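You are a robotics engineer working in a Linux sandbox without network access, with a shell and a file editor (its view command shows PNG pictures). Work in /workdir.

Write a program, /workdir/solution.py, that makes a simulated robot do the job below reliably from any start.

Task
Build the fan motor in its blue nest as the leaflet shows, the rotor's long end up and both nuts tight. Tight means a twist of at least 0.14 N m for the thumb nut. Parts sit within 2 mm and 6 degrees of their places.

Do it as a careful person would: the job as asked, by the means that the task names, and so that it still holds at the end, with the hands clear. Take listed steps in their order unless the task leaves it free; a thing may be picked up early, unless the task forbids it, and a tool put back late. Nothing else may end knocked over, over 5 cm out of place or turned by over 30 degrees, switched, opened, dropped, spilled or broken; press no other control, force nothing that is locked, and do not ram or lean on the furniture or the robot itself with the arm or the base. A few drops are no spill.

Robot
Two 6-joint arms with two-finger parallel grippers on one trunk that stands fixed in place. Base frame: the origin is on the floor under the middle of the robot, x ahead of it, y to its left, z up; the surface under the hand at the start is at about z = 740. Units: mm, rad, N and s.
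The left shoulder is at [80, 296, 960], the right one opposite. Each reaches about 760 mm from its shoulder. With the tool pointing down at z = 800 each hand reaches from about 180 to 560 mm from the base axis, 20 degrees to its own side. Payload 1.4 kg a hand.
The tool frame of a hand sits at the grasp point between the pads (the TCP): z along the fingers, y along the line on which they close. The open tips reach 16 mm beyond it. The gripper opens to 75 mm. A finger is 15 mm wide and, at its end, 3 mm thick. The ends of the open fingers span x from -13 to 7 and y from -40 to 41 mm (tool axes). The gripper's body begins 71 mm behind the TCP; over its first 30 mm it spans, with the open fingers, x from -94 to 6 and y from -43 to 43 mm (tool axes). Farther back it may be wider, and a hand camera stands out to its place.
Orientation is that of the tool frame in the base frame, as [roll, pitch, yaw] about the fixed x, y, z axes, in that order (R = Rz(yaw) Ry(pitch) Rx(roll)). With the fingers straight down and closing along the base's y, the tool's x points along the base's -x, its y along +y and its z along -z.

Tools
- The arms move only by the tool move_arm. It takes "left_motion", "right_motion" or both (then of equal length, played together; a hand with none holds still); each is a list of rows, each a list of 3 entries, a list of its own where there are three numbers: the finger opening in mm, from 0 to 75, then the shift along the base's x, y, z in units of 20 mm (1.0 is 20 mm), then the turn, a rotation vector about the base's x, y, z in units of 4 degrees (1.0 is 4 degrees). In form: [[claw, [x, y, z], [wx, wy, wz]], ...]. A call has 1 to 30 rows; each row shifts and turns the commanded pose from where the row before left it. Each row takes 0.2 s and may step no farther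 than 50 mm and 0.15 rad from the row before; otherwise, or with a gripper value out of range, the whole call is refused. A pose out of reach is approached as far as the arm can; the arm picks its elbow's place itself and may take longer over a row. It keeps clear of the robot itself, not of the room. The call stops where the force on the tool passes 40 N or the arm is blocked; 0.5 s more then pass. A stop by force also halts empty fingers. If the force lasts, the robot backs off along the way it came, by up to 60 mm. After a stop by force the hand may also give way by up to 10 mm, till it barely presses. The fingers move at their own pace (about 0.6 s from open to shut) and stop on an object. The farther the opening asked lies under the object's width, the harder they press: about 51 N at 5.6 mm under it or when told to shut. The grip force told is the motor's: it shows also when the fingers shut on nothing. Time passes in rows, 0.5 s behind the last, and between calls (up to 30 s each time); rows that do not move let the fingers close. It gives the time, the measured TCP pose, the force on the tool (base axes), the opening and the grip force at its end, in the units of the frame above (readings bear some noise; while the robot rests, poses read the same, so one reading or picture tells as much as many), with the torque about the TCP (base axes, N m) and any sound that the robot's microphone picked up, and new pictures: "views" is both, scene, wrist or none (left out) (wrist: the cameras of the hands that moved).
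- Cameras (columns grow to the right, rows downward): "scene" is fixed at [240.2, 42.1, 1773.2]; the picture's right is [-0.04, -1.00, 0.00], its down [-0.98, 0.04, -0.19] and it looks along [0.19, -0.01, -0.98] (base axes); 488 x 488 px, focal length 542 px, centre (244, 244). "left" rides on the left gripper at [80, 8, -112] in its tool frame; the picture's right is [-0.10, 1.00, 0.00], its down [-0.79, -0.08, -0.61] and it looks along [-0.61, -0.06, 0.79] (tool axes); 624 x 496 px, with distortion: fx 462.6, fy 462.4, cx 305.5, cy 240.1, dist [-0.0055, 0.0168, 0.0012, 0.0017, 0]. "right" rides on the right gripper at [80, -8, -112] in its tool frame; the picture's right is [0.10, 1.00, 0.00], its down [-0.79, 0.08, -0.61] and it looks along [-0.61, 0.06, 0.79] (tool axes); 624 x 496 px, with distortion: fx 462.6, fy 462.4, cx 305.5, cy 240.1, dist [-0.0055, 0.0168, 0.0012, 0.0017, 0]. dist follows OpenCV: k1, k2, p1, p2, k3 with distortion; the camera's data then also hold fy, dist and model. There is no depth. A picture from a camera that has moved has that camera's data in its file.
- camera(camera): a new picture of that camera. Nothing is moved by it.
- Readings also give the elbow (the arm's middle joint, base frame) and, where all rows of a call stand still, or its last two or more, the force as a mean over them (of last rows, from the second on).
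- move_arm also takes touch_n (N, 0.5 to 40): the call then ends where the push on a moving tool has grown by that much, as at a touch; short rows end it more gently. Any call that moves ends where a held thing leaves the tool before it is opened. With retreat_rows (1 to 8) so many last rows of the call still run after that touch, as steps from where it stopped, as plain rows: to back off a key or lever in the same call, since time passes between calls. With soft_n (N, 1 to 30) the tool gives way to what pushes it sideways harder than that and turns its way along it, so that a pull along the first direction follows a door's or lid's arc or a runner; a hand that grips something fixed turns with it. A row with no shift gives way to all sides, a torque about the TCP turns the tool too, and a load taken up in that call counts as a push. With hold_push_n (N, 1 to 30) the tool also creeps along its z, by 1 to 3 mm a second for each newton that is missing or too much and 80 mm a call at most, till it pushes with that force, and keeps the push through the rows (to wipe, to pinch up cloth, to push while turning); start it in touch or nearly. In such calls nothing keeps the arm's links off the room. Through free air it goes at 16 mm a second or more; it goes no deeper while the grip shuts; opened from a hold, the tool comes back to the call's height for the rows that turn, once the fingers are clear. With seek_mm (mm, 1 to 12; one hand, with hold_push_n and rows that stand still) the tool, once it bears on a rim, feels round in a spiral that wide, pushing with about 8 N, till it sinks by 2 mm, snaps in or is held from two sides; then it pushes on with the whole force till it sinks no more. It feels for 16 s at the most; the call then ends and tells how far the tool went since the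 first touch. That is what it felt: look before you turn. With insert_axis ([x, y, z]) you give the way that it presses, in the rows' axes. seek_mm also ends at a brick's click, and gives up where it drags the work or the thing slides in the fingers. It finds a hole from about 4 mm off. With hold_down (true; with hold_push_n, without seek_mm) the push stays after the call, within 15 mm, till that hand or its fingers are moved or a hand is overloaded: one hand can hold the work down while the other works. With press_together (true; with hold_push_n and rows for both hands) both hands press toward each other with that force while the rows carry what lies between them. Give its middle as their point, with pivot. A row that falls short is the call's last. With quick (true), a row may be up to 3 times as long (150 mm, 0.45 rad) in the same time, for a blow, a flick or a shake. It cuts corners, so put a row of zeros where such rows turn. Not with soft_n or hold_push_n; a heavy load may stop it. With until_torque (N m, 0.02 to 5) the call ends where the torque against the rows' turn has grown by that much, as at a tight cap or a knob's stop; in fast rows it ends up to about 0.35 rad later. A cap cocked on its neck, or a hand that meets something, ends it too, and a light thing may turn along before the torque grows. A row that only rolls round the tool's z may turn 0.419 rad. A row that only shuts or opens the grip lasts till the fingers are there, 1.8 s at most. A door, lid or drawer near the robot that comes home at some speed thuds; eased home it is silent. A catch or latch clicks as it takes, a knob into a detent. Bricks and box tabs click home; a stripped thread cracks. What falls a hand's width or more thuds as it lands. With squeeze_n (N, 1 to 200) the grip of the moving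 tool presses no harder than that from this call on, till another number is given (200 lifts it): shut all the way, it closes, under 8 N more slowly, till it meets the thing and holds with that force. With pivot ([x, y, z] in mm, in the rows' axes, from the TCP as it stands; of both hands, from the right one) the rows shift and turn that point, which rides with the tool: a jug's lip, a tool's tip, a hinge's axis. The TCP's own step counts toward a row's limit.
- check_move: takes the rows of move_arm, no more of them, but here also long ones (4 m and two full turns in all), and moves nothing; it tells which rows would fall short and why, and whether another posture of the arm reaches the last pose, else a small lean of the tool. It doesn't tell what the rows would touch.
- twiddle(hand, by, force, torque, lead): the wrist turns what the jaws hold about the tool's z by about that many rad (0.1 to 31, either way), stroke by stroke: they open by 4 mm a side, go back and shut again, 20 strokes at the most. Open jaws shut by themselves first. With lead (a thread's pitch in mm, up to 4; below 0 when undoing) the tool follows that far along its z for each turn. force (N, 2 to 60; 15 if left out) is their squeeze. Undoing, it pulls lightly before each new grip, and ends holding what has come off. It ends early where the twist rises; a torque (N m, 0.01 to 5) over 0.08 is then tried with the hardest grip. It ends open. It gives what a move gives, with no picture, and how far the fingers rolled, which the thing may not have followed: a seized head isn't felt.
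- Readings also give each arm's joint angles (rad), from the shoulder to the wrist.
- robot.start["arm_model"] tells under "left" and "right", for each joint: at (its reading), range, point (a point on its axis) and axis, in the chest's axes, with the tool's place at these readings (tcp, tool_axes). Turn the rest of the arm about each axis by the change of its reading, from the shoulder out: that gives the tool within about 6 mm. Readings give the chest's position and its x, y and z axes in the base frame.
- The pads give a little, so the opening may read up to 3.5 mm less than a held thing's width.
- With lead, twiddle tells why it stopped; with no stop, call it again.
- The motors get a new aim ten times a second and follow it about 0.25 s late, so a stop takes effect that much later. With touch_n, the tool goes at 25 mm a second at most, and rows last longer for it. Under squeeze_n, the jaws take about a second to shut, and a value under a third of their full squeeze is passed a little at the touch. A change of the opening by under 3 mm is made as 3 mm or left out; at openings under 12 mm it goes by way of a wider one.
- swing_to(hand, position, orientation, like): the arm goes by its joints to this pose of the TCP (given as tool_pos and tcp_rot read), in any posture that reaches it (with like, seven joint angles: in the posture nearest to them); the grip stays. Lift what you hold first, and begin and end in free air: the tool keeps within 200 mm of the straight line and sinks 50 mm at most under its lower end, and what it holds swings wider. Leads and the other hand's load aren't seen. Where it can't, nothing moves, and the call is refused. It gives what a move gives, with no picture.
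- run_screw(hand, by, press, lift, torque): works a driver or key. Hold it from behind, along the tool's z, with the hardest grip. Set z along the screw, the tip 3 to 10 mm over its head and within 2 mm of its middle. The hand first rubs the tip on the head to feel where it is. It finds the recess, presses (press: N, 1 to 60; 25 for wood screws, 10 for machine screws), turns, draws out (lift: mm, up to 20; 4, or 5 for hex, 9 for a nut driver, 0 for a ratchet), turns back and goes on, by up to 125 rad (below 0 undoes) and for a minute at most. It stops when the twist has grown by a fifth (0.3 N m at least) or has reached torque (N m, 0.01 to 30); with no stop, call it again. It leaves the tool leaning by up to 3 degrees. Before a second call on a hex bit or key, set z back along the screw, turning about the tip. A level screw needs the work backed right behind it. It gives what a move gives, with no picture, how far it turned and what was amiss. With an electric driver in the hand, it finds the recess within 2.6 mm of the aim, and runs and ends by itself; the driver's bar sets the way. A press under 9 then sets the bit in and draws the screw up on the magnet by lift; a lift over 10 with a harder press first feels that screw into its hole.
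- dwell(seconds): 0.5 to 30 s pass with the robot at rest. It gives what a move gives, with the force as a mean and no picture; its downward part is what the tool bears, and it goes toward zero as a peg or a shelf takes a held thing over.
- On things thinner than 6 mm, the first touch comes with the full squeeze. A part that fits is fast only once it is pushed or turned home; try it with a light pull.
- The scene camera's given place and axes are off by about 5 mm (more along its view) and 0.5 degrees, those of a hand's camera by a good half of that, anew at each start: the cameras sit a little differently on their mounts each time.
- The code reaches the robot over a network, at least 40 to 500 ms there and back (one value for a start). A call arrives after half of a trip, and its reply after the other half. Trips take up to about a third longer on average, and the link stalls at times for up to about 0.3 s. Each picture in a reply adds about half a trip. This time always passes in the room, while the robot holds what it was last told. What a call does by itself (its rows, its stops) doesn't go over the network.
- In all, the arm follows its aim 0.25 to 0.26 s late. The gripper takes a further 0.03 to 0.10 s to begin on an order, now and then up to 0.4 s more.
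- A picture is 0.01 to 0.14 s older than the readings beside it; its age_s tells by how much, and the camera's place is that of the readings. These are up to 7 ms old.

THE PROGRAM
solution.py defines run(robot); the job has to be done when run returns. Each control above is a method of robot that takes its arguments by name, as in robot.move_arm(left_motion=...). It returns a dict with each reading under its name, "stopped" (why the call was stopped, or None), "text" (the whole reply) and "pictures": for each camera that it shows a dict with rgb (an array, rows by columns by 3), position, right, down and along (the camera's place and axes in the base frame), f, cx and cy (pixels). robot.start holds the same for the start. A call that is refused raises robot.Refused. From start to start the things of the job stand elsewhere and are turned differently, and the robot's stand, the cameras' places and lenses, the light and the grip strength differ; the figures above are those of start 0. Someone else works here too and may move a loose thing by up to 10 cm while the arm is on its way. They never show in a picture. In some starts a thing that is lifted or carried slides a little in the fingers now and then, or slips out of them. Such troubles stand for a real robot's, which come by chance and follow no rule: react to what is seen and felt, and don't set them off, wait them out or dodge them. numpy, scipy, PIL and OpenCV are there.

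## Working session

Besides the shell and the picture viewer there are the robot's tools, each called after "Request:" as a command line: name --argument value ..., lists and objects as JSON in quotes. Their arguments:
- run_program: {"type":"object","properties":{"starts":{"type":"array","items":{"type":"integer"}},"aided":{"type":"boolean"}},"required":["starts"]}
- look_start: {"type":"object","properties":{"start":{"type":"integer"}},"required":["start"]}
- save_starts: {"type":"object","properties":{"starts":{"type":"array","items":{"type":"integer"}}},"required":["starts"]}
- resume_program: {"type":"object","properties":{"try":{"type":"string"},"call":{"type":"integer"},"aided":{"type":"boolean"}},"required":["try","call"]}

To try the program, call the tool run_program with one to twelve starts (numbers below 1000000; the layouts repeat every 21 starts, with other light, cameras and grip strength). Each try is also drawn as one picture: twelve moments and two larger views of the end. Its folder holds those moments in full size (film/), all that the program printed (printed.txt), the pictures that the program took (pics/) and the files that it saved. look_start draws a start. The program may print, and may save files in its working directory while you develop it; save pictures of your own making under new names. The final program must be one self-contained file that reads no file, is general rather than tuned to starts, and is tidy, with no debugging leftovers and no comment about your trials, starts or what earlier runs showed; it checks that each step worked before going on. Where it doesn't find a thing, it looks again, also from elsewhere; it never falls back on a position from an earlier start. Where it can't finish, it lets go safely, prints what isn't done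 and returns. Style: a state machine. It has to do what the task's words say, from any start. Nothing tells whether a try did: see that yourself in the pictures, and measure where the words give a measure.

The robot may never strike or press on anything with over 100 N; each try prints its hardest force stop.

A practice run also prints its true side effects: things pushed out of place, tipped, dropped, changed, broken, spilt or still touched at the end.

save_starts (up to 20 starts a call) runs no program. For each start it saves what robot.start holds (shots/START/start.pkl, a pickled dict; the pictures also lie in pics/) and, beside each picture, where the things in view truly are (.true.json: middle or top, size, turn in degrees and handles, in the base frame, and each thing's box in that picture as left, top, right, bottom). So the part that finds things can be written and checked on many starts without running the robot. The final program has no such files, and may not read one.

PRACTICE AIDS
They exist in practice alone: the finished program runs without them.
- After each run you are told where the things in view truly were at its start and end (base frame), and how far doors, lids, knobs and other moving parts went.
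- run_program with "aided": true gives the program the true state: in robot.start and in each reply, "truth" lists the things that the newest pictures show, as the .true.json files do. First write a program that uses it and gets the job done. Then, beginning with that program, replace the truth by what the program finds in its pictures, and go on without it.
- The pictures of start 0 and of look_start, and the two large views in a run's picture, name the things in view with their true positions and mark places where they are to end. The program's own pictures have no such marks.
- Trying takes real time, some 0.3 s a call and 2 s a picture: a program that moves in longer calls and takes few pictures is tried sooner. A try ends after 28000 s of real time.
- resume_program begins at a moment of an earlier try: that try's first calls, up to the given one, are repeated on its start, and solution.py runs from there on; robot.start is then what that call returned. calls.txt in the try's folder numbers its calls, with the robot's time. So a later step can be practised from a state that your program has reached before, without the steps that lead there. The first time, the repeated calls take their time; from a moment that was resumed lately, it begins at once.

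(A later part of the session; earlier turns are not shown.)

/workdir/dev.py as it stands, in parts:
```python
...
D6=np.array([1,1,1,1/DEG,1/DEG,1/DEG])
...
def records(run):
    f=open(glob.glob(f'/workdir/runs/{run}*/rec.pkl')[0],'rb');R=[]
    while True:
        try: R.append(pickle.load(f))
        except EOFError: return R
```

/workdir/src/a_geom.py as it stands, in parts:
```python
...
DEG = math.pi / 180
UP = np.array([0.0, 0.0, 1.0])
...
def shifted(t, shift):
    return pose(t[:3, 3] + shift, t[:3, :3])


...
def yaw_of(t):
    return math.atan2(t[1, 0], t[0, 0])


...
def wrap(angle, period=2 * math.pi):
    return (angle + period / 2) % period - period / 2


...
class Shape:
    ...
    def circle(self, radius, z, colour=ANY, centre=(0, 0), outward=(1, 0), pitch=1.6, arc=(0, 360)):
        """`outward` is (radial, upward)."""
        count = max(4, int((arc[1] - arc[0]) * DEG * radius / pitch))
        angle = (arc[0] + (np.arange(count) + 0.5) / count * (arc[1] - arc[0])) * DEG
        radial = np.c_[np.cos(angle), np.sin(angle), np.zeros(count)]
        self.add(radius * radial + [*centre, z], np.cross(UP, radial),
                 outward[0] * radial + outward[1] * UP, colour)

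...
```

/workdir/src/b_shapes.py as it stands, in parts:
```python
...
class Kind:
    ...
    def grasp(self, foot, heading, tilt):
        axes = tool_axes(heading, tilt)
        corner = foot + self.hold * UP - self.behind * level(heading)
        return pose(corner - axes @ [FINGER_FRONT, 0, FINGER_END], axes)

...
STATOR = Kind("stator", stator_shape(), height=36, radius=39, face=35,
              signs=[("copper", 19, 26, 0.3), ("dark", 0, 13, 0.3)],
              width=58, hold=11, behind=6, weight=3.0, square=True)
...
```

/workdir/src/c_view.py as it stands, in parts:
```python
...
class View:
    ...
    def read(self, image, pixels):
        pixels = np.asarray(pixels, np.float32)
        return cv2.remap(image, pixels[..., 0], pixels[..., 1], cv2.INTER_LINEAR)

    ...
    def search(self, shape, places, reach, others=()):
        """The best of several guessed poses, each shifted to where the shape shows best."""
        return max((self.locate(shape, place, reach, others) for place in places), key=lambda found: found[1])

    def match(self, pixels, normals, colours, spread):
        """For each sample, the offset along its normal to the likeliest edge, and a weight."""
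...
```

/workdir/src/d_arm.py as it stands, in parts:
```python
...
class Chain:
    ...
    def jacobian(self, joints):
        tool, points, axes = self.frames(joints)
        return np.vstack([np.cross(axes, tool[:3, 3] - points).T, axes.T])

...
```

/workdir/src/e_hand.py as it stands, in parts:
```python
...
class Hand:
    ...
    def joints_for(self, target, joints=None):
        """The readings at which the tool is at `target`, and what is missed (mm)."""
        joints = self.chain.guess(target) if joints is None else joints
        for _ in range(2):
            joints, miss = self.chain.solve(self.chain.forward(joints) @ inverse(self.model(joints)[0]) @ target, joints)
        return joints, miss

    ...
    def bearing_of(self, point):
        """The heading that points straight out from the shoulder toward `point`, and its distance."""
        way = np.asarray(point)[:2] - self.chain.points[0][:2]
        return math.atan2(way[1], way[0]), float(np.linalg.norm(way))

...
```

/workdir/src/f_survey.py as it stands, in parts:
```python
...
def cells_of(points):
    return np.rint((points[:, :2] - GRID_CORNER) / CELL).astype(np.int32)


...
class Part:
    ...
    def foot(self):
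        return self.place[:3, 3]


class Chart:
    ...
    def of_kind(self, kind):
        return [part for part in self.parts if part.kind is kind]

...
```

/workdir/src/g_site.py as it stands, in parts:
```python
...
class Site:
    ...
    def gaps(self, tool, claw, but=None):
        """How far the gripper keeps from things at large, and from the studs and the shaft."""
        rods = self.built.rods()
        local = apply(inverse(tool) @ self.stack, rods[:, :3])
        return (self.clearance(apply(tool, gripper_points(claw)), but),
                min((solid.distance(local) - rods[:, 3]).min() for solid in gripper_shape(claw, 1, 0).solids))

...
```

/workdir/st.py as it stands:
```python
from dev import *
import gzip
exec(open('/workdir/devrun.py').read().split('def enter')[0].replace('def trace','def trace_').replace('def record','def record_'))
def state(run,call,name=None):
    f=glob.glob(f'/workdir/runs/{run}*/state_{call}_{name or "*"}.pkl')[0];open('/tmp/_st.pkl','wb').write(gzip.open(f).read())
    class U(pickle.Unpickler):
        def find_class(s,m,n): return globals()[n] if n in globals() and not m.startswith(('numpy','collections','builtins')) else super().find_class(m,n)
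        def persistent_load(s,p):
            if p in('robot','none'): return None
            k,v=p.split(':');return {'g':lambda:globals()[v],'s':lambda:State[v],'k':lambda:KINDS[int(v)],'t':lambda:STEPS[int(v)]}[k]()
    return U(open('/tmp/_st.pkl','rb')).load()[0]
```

```bash
cd /workdir; cat > sm.py <<'E'
import sys,glob,re
# short summary: only the unusual states of runs
LIM=dict(FIND_NEST=3,CALIBRATE=11,SURVEY=6,PICK=11,INSERT=14,RELEASE=5,CHECK=2,PRESS=12,RUN_DOWN=0,TIGHTEN=0,NEXT_STEP=0,FINISH=3)
for f in sorted(sum((glob.glob(f'/workdir/runs/{a}*/log.txt') for a in sys.argv[1:]),[])):
    L=open(f).read().split('\n');out=f.split('/')[-2]+':';step=None;real=''
    S=[(i,re.match(r'== (\w+) (.*) call (\d+) pics (\d+) t (\S+) real (\d+)',l)) for i,l in enumerate(L) if l.startswith('== ')]
    for k,(i,m) in enumerate(S):
        j,n=S[k+1] if k+1<len(S) else (len(L),m);c=int(n[3])-int(m[3]);x=''
        for l in L[i:j]:
            if l.startswith('TROUBLE'): x+='<<'+l.split(' ',2)[2][:60]+'>>'
            s=re.search(r'slid \[([^]]*)\]',l)
            if s:
                v=list(map(float,s[1].split()));d=sum(a*a for a in v[:3])**.5
                if d>1.5 or abs(v[4])>3: x+=f'~{d:.0f}/{v[4]:.0f}'
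            if re.search(r'\{ \d+ ',l) and not re.search(r'taken|torque grew|hardest at \d+ N \}',l): x+='{'+l.split('{')[1][:70]+'}'
        if x or c>LIM.get(m[1],-1) or m[1]=='PRESS' and 'lower' not in m[2]:
            if m[2]!=step: step=m[2];out+=f' | {step}'
            out+=f' {m[1][:4].lower()}@{m[3]}+{c}'+x
        real=m[1]+' t '+m[5]+' real '+m[6]
    print(out,'||',real)
E
python sm.py 049
```

```text
049_start100: | upper bearing pick@114+15 inse@129+22 | first nut pick@191+12 | second nut set_@224+7 || FINISH t 532.2 real 605
049_start101: | stator surv@56+14<<no stator stands on the bench>> reco@70+1 surv@72+15 inse@94+6~5/1 | rotor inse@119+1<<the motor does not show as expected>> reco@120+2 inse@122+1<<the motor does not show as expected>> reco@123+2 set_@125+8 | first nut pick@222+13~2/-0 inse@235+33 | second nut inse@286+30 || FINISH t 612.7 real 774
049_start110: | upper bearing inse@119+22 | second nut pick@202+17 || FINISH t 434.9 real 574
049_start111: | lower bearing inse@28+16 pres@60+9{ 69 stops so far: 1, the hardest at 44 N | stopped in row 17 (left han}<<stopped in row 17 (left hand): the force on the tool passed >> reco@69+1 | stator pick@78+1<<the stator is no longer where it was>> reco@79+1 pick@88+12 inse@100+48<<the stator does not go in>> reco@148+2 inse@150+32 | rotor inse@201+1<<the motor does not show as expected>> reco@202+2 | second nut pick@304+27 || FINISH t 639.7 real 847
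049_start113: | lower bearing inse@30+44 | upper bearing pick@154+15 || FINISH t 451.1 real 549
049_start93: | lower bearing pick@20+1<<the bearing is no longer where it was>> reco@21+1 | stator surv@59+6<<no hand can bring the stator to its place>> reco@65+1 surv@67+6<<no hand can bring the stator to its place>> reco@73+1 surv@75+6<<no hand can bring the stator to its place>> reco@81+1 surv@83+6<<no hand can bring the stator to its place>> reco@89+1 surv@91+6<<no hand can bring the stator to its place>> reco@97+1 surv@99+6<<no hand can bring the stator to its place>> reco@105+1 surv@107+6<<no hand can bring the stator to its place>> reco@113+1 surv@115+6<<no hand can bring the stator to its place>> reco@121+1 surv@123+6<<no hand can bring the stator to its place>> reco@129+1 surv@131+6<<no hand can bring the stator to its place>> give@137+0 || GIVE_UP t 331.4 real 279
049_start94: | rotor surv@107+14<<no rotor stands on the bench>> reco@121+1 | upper bearing inse@138+26 || FINISH t 454.1 real 580
049_start95: | upper bearing inse@124+22 || FINISH t 483.6 real 611
049_start96: | lower bearing pres@39+8{ 47 stops so far: 1, the hardest at 40 N | stopped in row 10 (left han}<<stopped in row 10 (left hand): the force on the tool passed >> reco@47+1 | stator inse@64+22 | second nut inse@215+4~1/4 || FINISH t 462.7 real 518
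049_start97: | stator pick@57+1<<the stator is no longer where it was>> reco@58+1 | rotor inse@102+20 | upper bearing inse@144+20 | front bracket pick@176+7~3/2 | first nut inse@213+1<<the thumb nut does not sit well in the fingers>> reco@214+2 inse@216+1<<the thumb nut does not sit well in the fingers>> reco@217+2 set_@219+8 || FINISH t 586.7 real 635
049_start98: | rotor inse@104+1<<the motor does not show as expected>> reco@105+2 || FINISH t 406.6 real 483
049_start99: | lower bearing inse@27+15 | front bracket pick@152+17 | second nut pick@214+39<<the fingers do not get round the thumb nut>> reco@253+1 pick@262+39<<the fingers do not get round the thumb nut>> reco@301+1 pick@310+2<<the thumb nut is no longer where it was>> reco@312+1 pick@321+39<<the fingers do not get round the thumb nut>> reco@360+1 pick@369+39<<the fingers do not get round the thumb nut>> reco@408+1 pick@417+39<<the fingers do not get round the thumb nut>> reco@456+1 pick@465+39<<the fingers do not get round the thumb nut>> reco@504+1 pick@513+39<<the fingers do not get round the thumb nut>> reco@552+1 pick@561+39<<the fingers do not get round the thumb nut>> reco@600+1 pick@609+2<<the thumb nut is no longer where it was>> give@611+0 || GIVE_UP t 1027.1 real 1558
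```

```bash
cd /workdir && cat > lg.sh <<'E'
#!/bin/bash
# lg.sh run call [lines]: the log from the state that begins at this call
grep -v -E "taken|^  truth|hardest at [0-9]+ N \}|^$" /workdir/runs/$1*/log.txt | awk -v p="call $2 pics" 'index($0,p){f=1} f' | head -${3:-20} | cut -c1-${4:-160} | tr -s ' '
E
chmod +x lg.sh; ./lg.sh 049_start99 208 14;  ./lg.sh 049_start111 100 48; ./lg.sh 049_start113 30 30
```

```text
== RUN_DOWN first nut call 208 pics 137 t 384.1 real 467
== NEXT_STEP first nut call 208 pics 137 t 384.1 real 467
== SURVEY second nut call 208 pics 137 t 384.1 real 467
 chart [('thumb nut', 622.0, 40.0)]
 plan left 27.8 [621.82 40.47 740. ] [ 34. -7.5 -22. ] None
== PICK second nut call 214 pics 142 t 396.8 real 476
 see 0.94 [-4.27 -1.51 0.11 -0.02 -0.04 -0. ] miss [-20.02 -0.19 52.49 -0.55 -0.49 -0.1 ]
 see 0.86 [ 0.07 1.18 0.21 -0.05 -0.04 -0.03] miss [-0.85 -4.32 16.88 -0.44 -0.79 -0.28]
 see 0.88 [ 0.13 0.52 -0.39 -0.04 -0.02 -0.01] miss [ 1.12 -2.68 7.01 -0.39 -0.43 -0.2 ]
 see 0.88 [ 0.15 0.82 -0.5 -0. -0.02 -0. ] miss [ 3.67 -1.23 6.97 0.27 -1.32 0.09]
 see 0.87 [-0.61 -0.74 -0.59 -0.03 -0.02 0. ] miss [ 2.93 -2.97 6.82 0.01 -1.06 -0.1 ]
 see 0.88 [-0.05 0.09 -0.39 -0.03 -0.01 -0. ] miss [ 4.12 -1.91 7.01 0.16 -1.29 0.03]
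 see 0.88 [-0.1 0.1 -0.89 -0.02 -0.02 -0. ] miss [ 4.04 -2.06 6.65 0.08 -1.27 -0.01]
TROUBLE PICK the fingers do not get round the thumb nut
== INSERT stator call 100 pics 59 t 195.3 real 182
[h0.62][0.95/125][0.76/240] hover (14.009164092246246, 95.89896544798478)
[h0.60][0.98/169][0.86/354] -> [80.5] [-1.5 2. 0.1] [-8.3 -5.1 71.1] 
[h0.58][0.99/162][0.86/352] -> [71.5 67. ] [-1.7 0.7 0. ] [-5.8 -4.5 71.3] 
[h0.60][0.99/168][0.84/349] -> [70.77] [-1.2 1.2 -0.1] [-7.9 -2.9 70.9] -2.0
[h0.58][0.99/168][0.85/349] -> [70.4] [-1.1 1.2 0.1] [-7.7 -2.9 70.9] -2.0
[h0.59][0.98/167][0.85/350] -> [70.41] [-1.1 1.1 -0.1] [-7.3 -2.9 70.9] -2.0
 -> [77.5] [-1.2 1.7 -0.1] [-10.4 -1.3 75. ] 
[h0.56][0.97/153][0.83/352] -> [73.5] [-1.7 1. 0.2] [-5.5 -3.9 75.2] 
[h0.59][0.96/154][0.85/353] -> [71.5 67. ] [-1.9 0.7 -0.1] [-4.2 -5. 71.4] 
[h0.58][0.98/166][0.83/350] -> [70.9] [-1.2 1.6 0. ] [-7. -2.9 70.8] -2.0
[h0.61][0.98/163][0.85/352] -> [70.29] [-1.3 1.5 0. ] [-6.3 -2.9 70.7] -2.0
[h0.59][0.98/161][0.85/353] -> [70.22] [-1.4 1.3 0.1] [-6. -3. 70.8] -2.0
 -> [77.5] [-1.5 1.6 0.2] [-7. -3.5 78.3] 
[h0.60][0.99/145][0.83/353] -> [73.5] [-2.1 1.1 0.1] [-3.8 -5.7 77. ] 
[h0.59][0.97/154][0.85/351] -> [71.5 67. ] [-1.7 0.9 0.1] [-3.6 -4.5 71.2] 
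[h0.60][0.96/162][0.86/353] -> [70.71] [-1.2 1.7 -0.1] [-6.4 -3. 70.8] -2.0
[h0.57][0.97/159][0.85/352] -> [70.29] [-1.6 1.3 0. ] [-5. -4.1 70.9] -2.0
[h0.57][0.98/162][0.86/352] -> [70.39] [-1.4 1.5 -0.1] [-4.8 -4. 70.7] -2.0
 -> [77.5] [-1.6 1.2 -0.1] [-4.2 -3.8 77.4] 
[h0.59][0.96/161][0.84/350] -> [73.5] [-1.3 1.4 0.1] [-5.6 -1.5 71.1] 
[h0.60][0.97/155][0.88/347] -> [71.5 67. ] [-1.6 0.6 0. ] [-2.9 -3. 71.1] 
[h0.59][0.98/162][0.86/351] -> [70.57] [-1. 1.4 0. ] [-5.9 -1. 70.7] -2.0
[h0.59][0.97/151][0.87/351] -> [70.23] [-1.2 0.7 0.1] [-2.3 -2.2 70.9] -2.0
[h0.58][0.96/155][0.87/348] -> [70.38] [-1.2 0.7 0. ] [-2.7 -1.9 70.8] -2.0
 -> [77.5] [-0.8 1.8 0.1] [-7.9 0.4 72.5] 
[h0.62][0.97/145][0.84/350] -> [73.5] [-1.4 1.1 0.1] [-4.1 -1.8 76.8] 
[h0.61][0.97/170][0.86/347] -> [71.5 67. ] [-1.4 1.3 0.2] [-6.3 -1.2 70.7] 
[h0.61][0.99/169][0.85/349] -> [70.23] [-1.1 1.7 0.2] [-7.1 -0.7 70.7] -2.0
[h0.59][0.96/167][0.83/349] -> [70.22] [-1.2 1.5 0.2] [-6.6 -1. 70.6] -2.0
[h0.61][0.95/167][0.86/349] -> [70.12] [-1.3 1.4 0.2] [-6.5 -1. 70.7] -2.0
 -> [77.5] [-1.4 1.6 0.1] [-5. -1.9 79.7] 
[h0.60][0.97/171][0.85/350] -> [73.5] [-1.2 2.1 0.1] [-7.3 -0.8 71.8] 
[h0.60][0.96/154][0.86/349] -> [71.5 67. ] [-1.5 0.6 0.1] [-2. -2.3 71. ] 
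[h0.59][0.97/162][0.88/350] -> [70.52] [-1. 1.4 0.1] [-4.7 -0.4 70.7] -2.0
[h0.61][0.97/162][0.85/350] -> [70.21] [-1.1 1.3 0.1] [-4.2 -0.9 70.6] -2.0
[h0.59][0.98/162][0.87/350] -> [70.07] [-1.1 1.2 0.1] [-3.9 -0.9 70.6] -2.0
 -> [77.5] [-1. 1.6 -0.1] [-6. -0.4 75.4] 
[h0.59][0.96/167][0.86/347] -> [73.5] [-1.1 1.2 0.1] [-5. 0.2 70.7] 
[h0.59][0.96/155][0.83/345] -> [71.5 67. ] [-1.5 0.2 0.1] [-2. -1. 71.1] 
[h0.60][0.99/166][0.89/350] -> [70.63] [-0.9 1.3 0. ] [-5.3 0.7 70.7] -2.0
[h0.59][0.98/161][0.87/349] -> [70.18] [-1. 1.1 0.1] [-3.7 -0.4 70.5] -2.0
[h0.61][0.99/159][0.88/349] -> [70.01] [-1.2 1.1 0. ] [-3.3 -0.7 70.5] -2.0
TROUBLE INSERT the stator does not go in
== RECOVER stator call 148 pics 95 t 307.3 real 437
== INSERT stator call 150 pics 95 t 309.6 real 442
[h0.62][1.00/86][0.92/114] hover (3.9650634899492614, 104.22760842584978)
[h0.58][0.98/150][0.85/354] -> [80.5] [-0.2 1.4 0.3] [-5.4 3.3 78.5] 
== INSERT lower bearing call 30 pics 22 t 60.9 real 58
[h0.84][0.92/123][0.85/170] hover (1.3801428055781433, 99.5570401898201)
[h0.81][0.95/198][0.87/232] -> [71.56] [ 0.1 -0.1 0.1] [-0.1 0.1 71.4] 
[h0.84][0.95/274][0.82/249] -> [43.45] [0.2 0.1 0. ] [-0.1 -0. 43.7] 
[h0.93][0.95/295][0.81/243] -> [27.9] [0.1 0. 0. ] [-0.3 0.4 27.7] 
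[h0.92][1.00/305][0.78/220] -> [20.9] [ 0.1 -0. 0. ] [-0.8 0.6 21.3] 
[h0.93][0.99/292][0.84/215] -> [18.9 14.4] [-0.4 -0.6 0. ] [ 2.6 -1.7 18.5] 
[h0.89][1.00/291][0.82/214] -> [17.98] [-0.2 -0.3 0. ] [ 1.5 -1. 18.5] -2.0
[h0.90][1.00/291][0.79/213] -> [18.02] [-0.2 -0.3 0. ] [ 1.5 -1. 18.5] -2.0
[h0.91][1.00/291][0.81/213] -> [18.03] [-0.2 -0.3 0. ] [ 1.5 -1. 18.5] -2.0
 -> [24.9] [0.2 0.2 0.1] [-0.6 1.4 20.2] 
[h0.89](!)[1.00/293][0.85/206] -> [20.9] [-0.1 0.2 0.1] [-0.6 1.2 18.6] 
[h0.92](!)[1.00/289][0.88/210] -> [18.9 14.4] [-0.8 -0.4 -0. ] [ 2.5 -0.7 18.6] 
[h0.92][1.00/292][0.88/208] -> [18.05] [-0.7 -0.1 -0. ] [ 2.2 -0.6 18.5] -2.0
[h0.92][1.00/298][0.86/206] -> [18.] [-0.6 0.4 -0. ] [ 0.2 0.8 18.6] -2.0
[h0.91][1.00/294][0.89/203] -> [18.07] [-0.4 0.5 -0. ] [ 0.2 0.8 18.5] -2.0
 -> [24.9] [-0.3 0.3 -0. ] [ 0.4 0.4 24. ] 
[h0.90][1.00/293][0.84/205] -> [20.9] [-0. -0.3 0.3] [ 1.3 2.2 18.7] 
[h0.93][0.99/290][0.85/212] -> [18.9 14.4] [-0.7 -0.1 -0. ] [ 3.2 -1.2 18.5] 
[h0.91][0.99/291][0.82/211] -> [17.97] [-0.3 -0.4 0.1] [ 2.2 -0. 18.5] -2.0
[h0.90][1.00/296][0.87/207] -> [17.96] [-0.3 -0.1 0.1] [ 1.8 0.1 18.4] -2.0
[h0.88][1.00/297][0.80/205] -> [17.93] [0.1 0.5 0.1] [-0.2 1.3 18.4] -2.0
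 -> [24.9] [-0.5 0. -0.1] [ 1.6 0.2 25.1] 
[h0.85][1.00/298][0.85/207] -> [20.9] [-0.3 0.1 -0.1] [-1. 0.9 19.1] 
[h0.91][1.00/292][0.86/207] -> [18.9 14.4] [-0.3 -0.3 0. ] [ 1.6 0.4 18.4] 
[h0.91][0.99/294][0.83/207] -> [17.94] [-0.2 -0. -0. ] [ 1.6 0.3 18.5] -2.0
[h0.91][0.99/294][0.85/206] -> [17.98] [-0.1 0.1 -0. ] [ 0.8 0.8 18.5] -2.0
[h0.91][0.99/297][0.84/200] -> [17.95] [-0.2 -0. -0. ] [ 0.9 0.8 18.3] -2.0
 -> [24.9] [-0.6 0.3 -0.3] [-0.6 -0.4 24.2] 
[h0.93][1.00/291][0.86/213] -> [20.9] [-0.4 0.1 -0.1] [-0.3 0.8 20.3] 
```

```bash
cd /workdir && cat > a9.py <<'E'
from st import *
job=state('049_start111',100);H={h.name:h for h in job.hands}
for r in records('049_start111'):
    if r['what']=='land' and (50<r['n']<112 or 148<r['n']<156 or 300<r['n']<325):
        J=H[r['hand']].chain.jacobian(r['joints'])
        print(r['n'],r['hand'][0],r['weight'],'miss',(r['miss']*1e3).round(0),'cart',(J@r['miss']*D6).round(1),'droop',(r['lag'][:6]*1e3).round(0),'fr',(r['lag'][6:]*1e3).round(0))
E
python a9.py | tr -s ' ' | sed 's/\. / /g; s/\.\]/]/g'; grep plan runs/049_start111/log.txt
```

```text
51 l 0.0 miss [ -2 19 -25 16 -2 -1] cart [ 0.6 1 -3.7 0.2 0.5 0 ] droop [ 1 2 2 -2 2 3] fr [ 4 18 9 7 6 7]
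52 l 0.0 miss [ 1 0 -4 0 -1 1] cart [ 0.5 -1.2 1.4 -0.2 -0.2 -0 ] droop [ 0 3 3 -2 1 2] fr [ 4 16 9 8 5 7]
53 l 0.0 miss [ 1 1 -4 -1 -4 0] cart [ 0.2 -1.5 0.6 -0.3 -0 -0.2] droop [ 0 3 3 -3 1 2] fr [ 4 16 9 8 6 7]
54 l 0.0 miss [-0 1 -1 1 -4 1] cart [-0.5 -0.3 -0.4 -0.1 0.2 -0.1] droop [ 0 3 2 -3 0 3] fr [ 4 16 9 7 6 7]
58 l 0.0 miss [ 0 11 -21 15 -4 3] cart [-0.1 -0.9 -0.9 -0.1 0.4 -0 ] droop [ 0 3 2 -3 -0 3] fr [ 4 16 9 8 7 7]
59 l 0.0 miss [ 1 3 -1 1 -2 -0] cart [-0.8 -0.4 -1.7 0 0.2 -0.1] droop [ 0 3 3 -2 -1 4] fr [ 4 17 9 8 6 7]
60 l 0.0 miss [ -3 -9 17 -12 -3 -2] cart [ 0.6 1.2 0.6 -0.2 -0.2 -0 ] droop [ 0 4 3 -2 -1 4] fr [ 4 17 9 8 6 7]
61 l 0.0 miss [ -3 10 -18 16 0 -4] cart [ 0.7 2.1 -1 0.3 0.3 -0 ] droop [-0 3 3 -2 -2 3] fr [ 4 17 9 7 6 7]
62 l 0.0 miss [ 2 1 -12 13 -2 -0] cart [-0.4 -1.3 2.6 -0 0.1 -0.2] droop [-1 3 3 -2 -1 3] fr [ 4 17 9 8 6 7]
63 l 0.0 miss [ 1 -3 1 5 -2 -1] cart [-1.3 -0.4 1 0 0.2 -0.2] droop [-1 3 3 -1 -2 3] fr [ 4 18 9 8 6 7]
64 l 0.0 miss [ 1 1 -5 -6 1 -0] cart [ 2 -1.3 1.5 -0.2 -0.5 -0 ] droop [-1 2 3 -0 -2 3] fr [ 4 18 9 9 6 7]
65 l 0.0 miss [ 1 -3 -1 18 -1 -1] cart [-3.2 1.1 0.4 0.4 0.7 -0.1] droop [-1 3 3 -1 -2 3] fr [ 4 18 9 8 6 7]
66 l 0.0 miss [ 1 -0 -7 5 0 0] cart [ 0.6 -0.7 2.2 -0.1 -0.1 -0 ] droop [-1 2 4 1 -2 3] fr [ 4 18 8 6 6 7]
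67 l 0.0 miss [ 0 1 -1 -5 -1 -0] cart [ 1 -0.9 0.3 -0.2 -0.2 -0.1] droop [-1 2 4 2 -2 3] fr [ 4 18 8 6 6 7]
71 l 0.0 miss [ 1 17 16 20 2 -0] cart [ -9.6 5.4 -17 1.6 2.6 0 ] droop [-1 2 4 1 -2 3] fr [ 4 18 8 6 6 7]
72 l 0.0 miss [-1 -4 41 9 -9 -1] cart [-10.2 5 -11.8 1 2.5 -0.2] droop [-1 4 6 3 -2 3] fr [ 4 21 11 4 6 7]
73 l 0.0 miss [-19 13 37 -18 -0 -22] cart [ -5.8 5.6 -11.9 -0.2 1.8 -0.2] droop [-1 5 7 5 -3 3] fr [ 4 22 9 5 7 7]
74 l 0.0 miss [-12 -4 38 -13 -6 -10] cart [-5.9 4.2 -8 0 1.3 0.1] droop [-2 4 10 5 -3 1] fr [ 3 25 7 5 7 6]
75 l 0.0 miss [ 7 31 31 -12 -1 10] cart [ -5.8 0.8 -14.9 1.6 2.4 0.2] droop [-3 3 15 5 -3 0] fr [ 4 26 11 6 7 6]
76 l 0.0 miss [-31 8 8 -8 4 -30] cart [-5.5 9.1 -4 0.1 0.6 0.1] droop [-3 7 18 5 -3 1] fr [ 3 19 13 6 7 6]
77 r 0.0 miss [ 8 -14 5 -2 11 5] cart [-1.1 0.2 2.5 -0.3 -0.8 0.1] droop [ 2 1 -1 3 3 0] fr [ 6 12 11 9 8 4]
78 r 0.0 miss [-3 0 -4 5 5 0] cart [-0.2 -1.6 0.9 -0.3 0.1 -0.2] droop [ 4 -1 -1 3 6 1] fr [ 4 9 11 9 6 4]
79 l 0.0 miss [ -4 27 -21 38 11 -9] cart [ -4.2 4.4 -10.1 1 2.3 0.1] droop [-7 9 17 5 -3 -3] fr [ 2 21 14 7 7 4]
81 l 0.0 miss [ 2 13 -26 31 6 -1] cart [ 0.3 0.1 -1.1 0.4 1 0 ] droop [-7 12 15 11 0 -4] fr [ 1 16 15 10 9 4]
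82 l 0.0 miss [ 6 19 -6 11 -7 3] cart [-5 -2.4 -9.5 0.3 1.4 -0.4] droop [-6 12 14 16 0 -3] fr [ 1 18 13 7 9 3]
83 l 0.0 miss [ -9 -4 44 -28 10 -8] cart [-5.2 3.9 -9.6 0.5 0.8 0.1] droop [-3 15 16 17 -3 -2] fr [-0 13 12 8 12 3]
84 l 0.0 miss [ -9 7 26 -18 -13 -5] cart [-1.9 1.2 -8.2 -0.5 1 0.2] droop [-4 13 21 14 -1 -3] fr [-1 14 8 9 11 2]
85 l 0.0 miss [ 9 4 2 -1 1 10] cart [-1.8 -2.1 -1.5 0.2 0.2 0.1] droop [-6 14 25 13 -4 -3] fr [-0 11 11 10 8 2]
86 l 0.0 miss [-18 -6 3 -8 -0 -21] cart [-2.2 5.5 0.7 0.4 -0.5 -0.2] droop [-5 16 24 13 -4 -2] fr [-1 13 12 10 7 1]
87 r 0.0 miss [-4 -4 10 -8 -1 -7] cart [-0.3 -1.3 -1.5 0.1 -0.1 0.2] droop [ 3 -1 -1 4 7 1] fr [ 4 9 11 9 7 4]
88 r 0.0 miss [-2 1 2 5 9 -2] cart [-1.5 -2.3 -0.4 -0.5 0.4 -0 ] droop [ 2 -1 1 3 7 1] fr [4 9 9 7 7 4]
89 l 0.0 miss [ 9 4 -24 26 25 8] cart [ 3 -0 2.1 0.9 0.4 0.7] droop [-9 17 23 13 -4 -7] fr [-3 12 12 10 8 -1]
90 l 0.0 miss [ 1 -1 -28 24 11 -3] cart [ 6 1.4 5.8 0.6 -0.3 0.2] droop [-9 18 20 18 0 -7] fr [-3 11 14 13 10 -1]
91 l 0.0 miss [ 4 9 -20 22 8 -4] cart [ 1.4 -0.5 -1 0.5 0.6 -0.2] droop [-10 16 16 22 2 -6] fr [-3 13 12 14 11 -0]
92 l 0.0 miss [ 3 1 -17 16 12 -3] cart [ 3.4 0.8 2.5 0.7 -0.1 0.1] droop [-9 17 14 25 3 -8] fr [-3 12 13 15 12 1]
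93 l 0.0 miss [ 9 1 -7 2 7 -5] cart [ 2.3 -2.6 1.4 0.5 -0.4 -0.5] droop [-10 16 12 27 7 -9] fr [-3 12 14 16 8 1]
94 l 0.0 miss [ 8 0 -7 2 6 -5] cart [ 2.3 -2.4 1.5 0.4 -0.4 -0.5] droop [ -7 17 11 27 7 -10] fr [-1 12 15 16 9 2]
95 l 0.0 miss [ 5 0 -4 2 2 -5] cart [ 1 -2 0.8 0.2 -0.2 -0.5] droop [ -6 17 10 28 7 -11] fr [ 1 12 15 17 10 3]
96 l 0.0 miss [ 4 0 -4 2 1 -5] cart [ 0.9 -1.2 0.6 0.2 -0.1 -0.4] droop [ -5 18 9 28 7 -11] fr [ 1 12 15 17 10 3]
97 l 0.0 miss [ 2 2 -4 9 7 -3] cart [-0.6 0.6 -0.8 0.4 0.3 0 ] droop [ -5 18 9 28 7 -12] fr [ 2 12 15 17 10 4]
100 l 3.0 miss [ 1 10 -12 36 -2 0] cart [-5.3 -0.5 -4.4 -0 2 -0.1] droop [ -5 18 8 29 9 -12] fr [ 2 12 16 17 8 4]
101 l 3.0 miss [ -1 -19 27 1 -59 23] cart [-8.4 -6.6 0.3 -2.8 2.2 -0.6] droop [ -5 18 9 33 9 -12] fr [ 2 13 15 12 8 4]
102 l 3.0 miss [ -1 -7 38 -13 -40 26] cart [-7.7 -3.4 -9.1 -1.9 2.1 0.1] droop [ -5 17 9 34 4 -10] fr [ 2 14 15 12 12 3]
108 l 3.0 miss [ -1 -28 53 -6 -35 20] cart [-9.5 -0.8 -2.2 -1.5 1.9 -0 ] droop [-5 18 9 35 1 -7] fr [ 2 13 15 12 14 5]
109 l 3.0 miss [ 1 -26 40 -13 -32 21] cart [-6 -3.7 1.6 -2 1 -0 ] droop [-5 18 9 35 -1 -6] fr [ 2 13 15 11 15 6]
150 l 3.0 miss [ -1 -10 30 -8 -25 3] cart [-5.7 -0.7 -4.3 -0.7 1.3 -0.6] droop [ -5 17 11 40 -10 1] fr [ 2 15 15 11 20 10]
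151 l 3.0 miss [ -3 -32 32 1 -18 11] cart [-4.1 1 6.9 -1.1 0.5 0.1] droop [ -5 17 11 40 -10 1] fr [ 2 15 16 11 20 10]
152 l 3.0 miss [ -3 -12 22 10 -13 9] cart [-5.2 2.6 -1.6 -0.2 1.3 0.2] droop [ -6 17 11 41 -11 1] fr [ 3 16 15 10 21 10]
153 l 3.0 miss [ -2 -11 2 0 -18 7] cart [ 0 -2.2 5.4 -1.3 0.1 -0.1] droop [ -6 17 11 41 -12 2] fr [ 3 16 15 11 21 10]
154 l 3.0 miss [ 1 -8 12 -1 -13 8] cart [-2.7 -1.7 0.3 -0.7 0.5 -0.1] droop [ -6 16 11 42 -12 3] fr [ 3 17 14 11 21 10]
301 l 0.0 miss [ -8 4 21 -11 -5 -3] cart [-2.8 1.3 -6.2 -0.4 0.8 0.3] droop [-10 29 8 22 -2 -5] fr [-0 4 7 6 4 5]
302 l 0.0 miss [ 7 -6 2 2 -5 7] cart [-1.9 -2.6 1 -0.3 0 0 ] droop [-12 31 11 21 -4 -5] fr [1 6 4 7 2 5]
303 l 0.0 miss [13 -3 -8 1 -5 6] cart [-1.3 -4.8 2.6 -0.6 -0.3 -0.4] droop [-11 31 11 22 -6 -3] fr [1 5 4 7 4 4]
304 l 0.0 miss [-8 3 -7 -2 9 -9] cart [-0.1 4.7 0.8 0.6 0 0 ] droop [-8 31 9 21 -7 -3] fr [-0 6 3 7 5 4]
305 l 0.0 miss [ 6 2 -55 40 -7 9] cart [ 6.6 -7.2 13.3 -0.8 -0.5 -0.1] droop [-10 32 8 21 -3 -5] fr [-1 6 4 7 3 3]
306 l 0.0 miss [ 10 -10 -33 38 -4 13] cart [ 1.8 -7.4 12.6 -0.6 -0.1 -0 ] droop [-11 30 3 27 -3 -6] fr [-2 8 6 8 3 3]
307 l 0.0 miss [ 12 -2 -34 37 -0 11] cart [ 1 -8 8.3 -0.3 0.2 -0.2] droop [-9 28 1 31 -4 -3] fr [-1 11 5 10 2 4]
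308 l 0.0 miss [ 12 -2 -44 40 0 13] cart [ 3.6 -9.2 11.8 -0.5 -0.3 -0.1] droop [-7 27 -1 34 -4 -1] fr [-0 12 6 11 2 4]
309 l 0.0 miss [ 10 -2 -26 23 -0 12] cart [ 2.1 -7.1 7.2 -0.5 -0.2 0 ] droop [-6 26 -2 36 -4 -0] fr [-0 13 6 11 2 4]
310 l 0.0 miss [ 9 -2 -28 18 -0 8] cart [ 3.6 -6.8 8 -0.5 -0.5 -0.1] droop [-5 26 -3 38 -4 1] fr [ 0 13 7 12 2 5]
311 l 0.0 miss [ 6 -2 -27 22 -1 7] cart [ 3.2 -4.8 7.7 -0.4 -0.3 -0 ] droop [-5 25 -4 39 -4 1] fr [ 0 14 7 12 2 5]
312 l 0.0 miss [ 6 -1 -23 18 -0 -0] cart [ 2.9 -4.5 6.5 -0.1 -0.4 -0.4] droop [-4 25 -5 40 -4 2] fr [ 0 14 8 12 2 5]
313 l 0.0 miss [ 3 -0 -25 17 -1 1] cart [ 3.7 -3.4 6.5 -0.2 -0.4 -0.2] droop [-4 24 -5 41 -4 2] fr [ 1 15 8 12 2 5]
314 l 0.0 miss [ 0 -2 -14 11 -12 1] cart [ 2 -3 4.6 -0.7 -0.1 -0.4] droop [-4 24 -6 42 -4 2] fr [ 1 15 9 13 2 5]
315 l 0.0 miss [ 1 -1 -15 16 -4 -1] cart [ 1.3 -1.4 3.8 -0.1 0.1 -0.2] droop [-3 24 -6 42 -7 2] fr [ 1 15 9 13 6 5]
317 l 0.0 miss [ 0 -2 -13 11 -4 2] cart [ 1.8 -1.6 4 -0.3 -0.1 -0.1] droop [-3 23 -6 43 -8 2] fr [ 1 16 9 13 6 5]
318 l 0.0 miss [ 1 -2 -3 2 -0 -0] cart [ 0.5 -0.8 1.5 -0 -0.1 -0.1] droop [-3 23 -6 43 -9 3] fr [ 1 16 9 13 7 5]
319 l 0.0 miss [ 3 -1 -3 2 3 -3] cart [ 0.4 -1.1 1.4 0.2 -0.2 -0.2] droop [-3 23 -6 43 -9 3] fr [ 1 16 9 13 7 5]
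320 l 0.0 miss [ 1 -1 -4 2 -2 0] cart [ 0.7 -0.8 1.4 -0.1 -0.1 -0.1] droop [-3 23 -6 43 -8 1] fr [ 1 16 9 13 7 6]
321 l 0.0 miss [ 0 -2 -3 4 -1 2] cart [ 0.3 -0.7 1.5 -0.1 -0 0 ] droop [-3 23 -6 43 -8 1] fr [ 1 16 9 13 8 6]
322 l 0.0 miss [ 2 -2 -2 3 -2 0] cart [ 0.2 -1.3 1.4 -0.1 -0.1 -0.1] droop [-3 23 -6 43 -9 1] fr [ 1 16 9 13 8 6]
324 l 0.0 miss [ 2 -1 -4 8 -1 -1] cart [-0.5 -1.1 1.3 0 0.1 -0.2] droop [-3 23 -6 43 -9 1] fr [ 1 17 9 13 8 6]
  plan left 22.8 [521.99 109.1  740.  ] [ 34.  -22.5 -40.1] None
  plan left 33.7 [568.6  224.49 739.99] [ 38.   -26.07  -2.48] None
  plan left 32.1 [526.64 261.76 740.  ] [ 38.   -26.99  -2.42] None
  plan right 10.8 [462.36  35.8  739.99] [34.   37.5  28.18] None
  plan right 11.4 [426.05 -20.89 740.  ] [34.   37.5  28.51] None
  plan right 23.4 [ 540.06 -280.06  740.01] [34.   33.51 -1.82] None
  plan right 16.2 [437.76 103.97 740.  ] [34.   45.   28.02] None
  plan left 9.1 [601.63 135.11 740.  ] [ 34.   -15.   -32.13] None
```

```bash
cd /workdir && cat > a9.py <<'E'
from st import *
job=state('049_start93',65);s=job.site;s.chart.room=s.chart.room.astype(np.float32)
p=s.chart.of_kind(STATOR)[0];print(p.foot,yaw_of(p.place)/DEG,s.nest[:3,3],yaw_of(s.nest)/DEG)
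for h in job.hands:
    b=h.bearing_of(p.foot);hd=b[0]+wrap(yaw_of(p.place)-b[0],90*DEG);print(h.name,b[0]/DEG,b[1],hd/DEG)
    for t in (34,38,42,46,50,54):
        g=STATOR.grasp(p.foot,hd,t*DEG);j,m=h.joints_for(g)
        print(t,j,round(m,1),np.round(s.gaps(g,75,p),1),h.joints_for(shifted(g,30*UP))[0][2].round(2))
im=np.dstack([s.chart.bare*120,(s.chart.room==0)*255,s.chart.bare*0]).astype(np.uint8)
for q in s.chart.parts: cv2.circle(im,tuple(map(int,cells_of(q.foot[None])[0])),int(q.kind.radius/2),(0,0,255),1)
cv2.imwrite('tmp/a.png',cv2.resize(im.transpose(1,0,2)[::-1,::-1],None,fx=1.6,fy=1.6))
E
python a9.py; grep -h -B3 -A4 "no longer" runs/04[79]*/log.txt | grep -E "chart|truth" | cut -c1-330 | head -20
```

```text
[648.41  46.07 740.  ] 37.75001094272437 [530. 197. 740.] -2.4895553588867103
left -23.33910670191074 640.6768443152074 -52.24998905727563
34 [ 0.36  1.6   0.07  0.96  1.29 -0.48] 28.5 [-1.3 87.2] 0.03
38 [ 0.34  1.43  0.43  0.7   1.25 -0.47] 12.9 [-4.  77.2] 0.23
42 [ 0.33  1.43  0.47  0.6   1.22 -0.46] 0.0 [-4.  66.8] 0.4
46 [ 0.32  1.31  0.75  0.38  1.18 -0.44] 0.0 [-4.  56.1] 0.73
50 [ 0.31  1.24  0.92  0.2   1.15 -0.42] 0.0 [-4.  45.1] 0.92
54 [ 0.3   1.21  1.05  0.04  1.12 -0.4 ] 0.0 [-4.3 39.1] 1.05
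right 30.47126659789727 682.6609061990091 37.75001094272437
34 [ 0.51  1.34  0.64  0.5   1.45 -0.19] 40.9 [ 1.7 94.1] 0.64
38 [ 0.5   1.35  0.64  0.44  1.43 -0.19] 28.5 [-0.2 94.1] 0.64
42 [ 0.5   1.65  0.03  0.73  1.41 -0.19] 21.5 [-0.2 94.1] 0.03
46 [ 0.49  1.52  0.33  0.49  1.4  -0.18] 3.7 [-2.1 94.1] 0.36
50 [ 0.49  1.39  0.63  0.25  1.39 -0.17] 0.0 [-3.  94.1] 0.62
54 [ 0.48  1.32  0.84  0.05  1.38 -0.16] 0.0 [-4.  94.1] 0.84
  truth [('ball bear', 535.0, 140.0, 14.0, 0), ('ball bear', 496.0, -4.0, 0.0, 0), ('wound sta', 659.0, 222.0, 0.0, 0), ('rotor', 515.0, -62.0, 0.0, 0), ('front mot', 390.0, -64.0, 0.0, 0), ('thumb nut', 582.0, 289.0, 0.0, 0), ('thumb nut', 424.0, 184.0, 0.0, 0), ('rear moto', 535.0, 140.0, 8.0, 0)]
  truth [('ball bear', 387.0, -135.0, 0.0, 0), ('ball bear', 519.0, 102.0, 0.0, 0), ('wound sta', 565.0, 215.0, 0.0, 0), ('rotor', 461.0, 23.0, 0.0, 0), ('front mot', 548.0, -287.0, 0.0, 0), ('thumb nut', 431.0, 91.0, 0.0, 0), ('thumb nut', 600.0, 130.0, 0.0, 0), ('rear moto', 585.0, -10.0, 8.0, 0)]
  truth [('ball bear', 535.0, -10.0, 59.0, 0), ('ball bear', 535.0, -10.0, 14.0, 0), ('wound sta', 534.0, -10.0, 22.0, 0), ('rotor', 535.0, -10.0, 10.0, 0), ('front mot', 522.0, -250.0, 0.0, 0), ('thumb nut', 485.0, 122.0, 0.0, 0), ('thumb nut', 435.0, -109.0, 0.0, 0), ('rear moto', 535.0, -10.0, 8.0, 0)]
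  truth [('ball bear', 424.0, -34.0, 0.0, 0), ('ball bear', 585.0, -10.0, 14.0, 0), ('wound sta', 518.0, 254.0, 0.0, 0), ('rotor', 461.0, 23.0, 0.0, 0), ('front mot', 548.0, -287.0, 0.0, 0), ('thumb nut', 431.0, 91.0, 0.0, 0), ('thumb nut', 600.0, 130.0, 0.0, 0), ('rear moto', 585.0, -10.0, 8.0, 0)]
  truth [('ball bear', 389.0, 413.0, 0.0, 0), ('ball bear', 483.0, 100.0, 0.0, 0), ('wound sta', 662.0, 44.0, 0.0, 0), ('rotor', 470.0, 44.0, 0.0, 0), ('front mot', 371.0, 148.0, 0.0, 0), ('thumb nut', 579.0, 288.0, 0.0, 0), ('thumb nut', 662.0, -103.0, 0.0, 0), ('rear moto', 535.0, 190.0, 8.0, 0)]
  truth [('ball bear', 534.0, -9.0, 13.0, 11), ('ball bear', 594.0, 199.0, 0.0, 0), ('wound sta', 548.0, 116.0, 0.0, 0), ('rotor', 418.0, -258.0, 0.0, 0), ('front mot', 430.0, -124.0, 0.0, 0), ('thumb nut', 359.0, -1.0, 0.0, 0), ('thumb nut', 418.0, -200.0, 0.0, 0), ('rear moto', 535.0, -10.0, 8.0, 0)]
  truth [('ball bear', 535.0, 90.0, 59.0, 0), ('ball bear', 535.0, 90.0, 14.0, 0), ('wound sta', 535.0, 89.0, 22.0, 0), ('rotor', 535.0, 90.0, 10.0, 0), ('front mot', 535.0, 90.0, 50.0, 0), ('thumb nut', 613.0, 33.0, 0.0, 0), ('thumb nut', 558.0, 66.0, 75.0, 0), ('rear moto', 535.0, 90.0, 8.0, 0)]
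```

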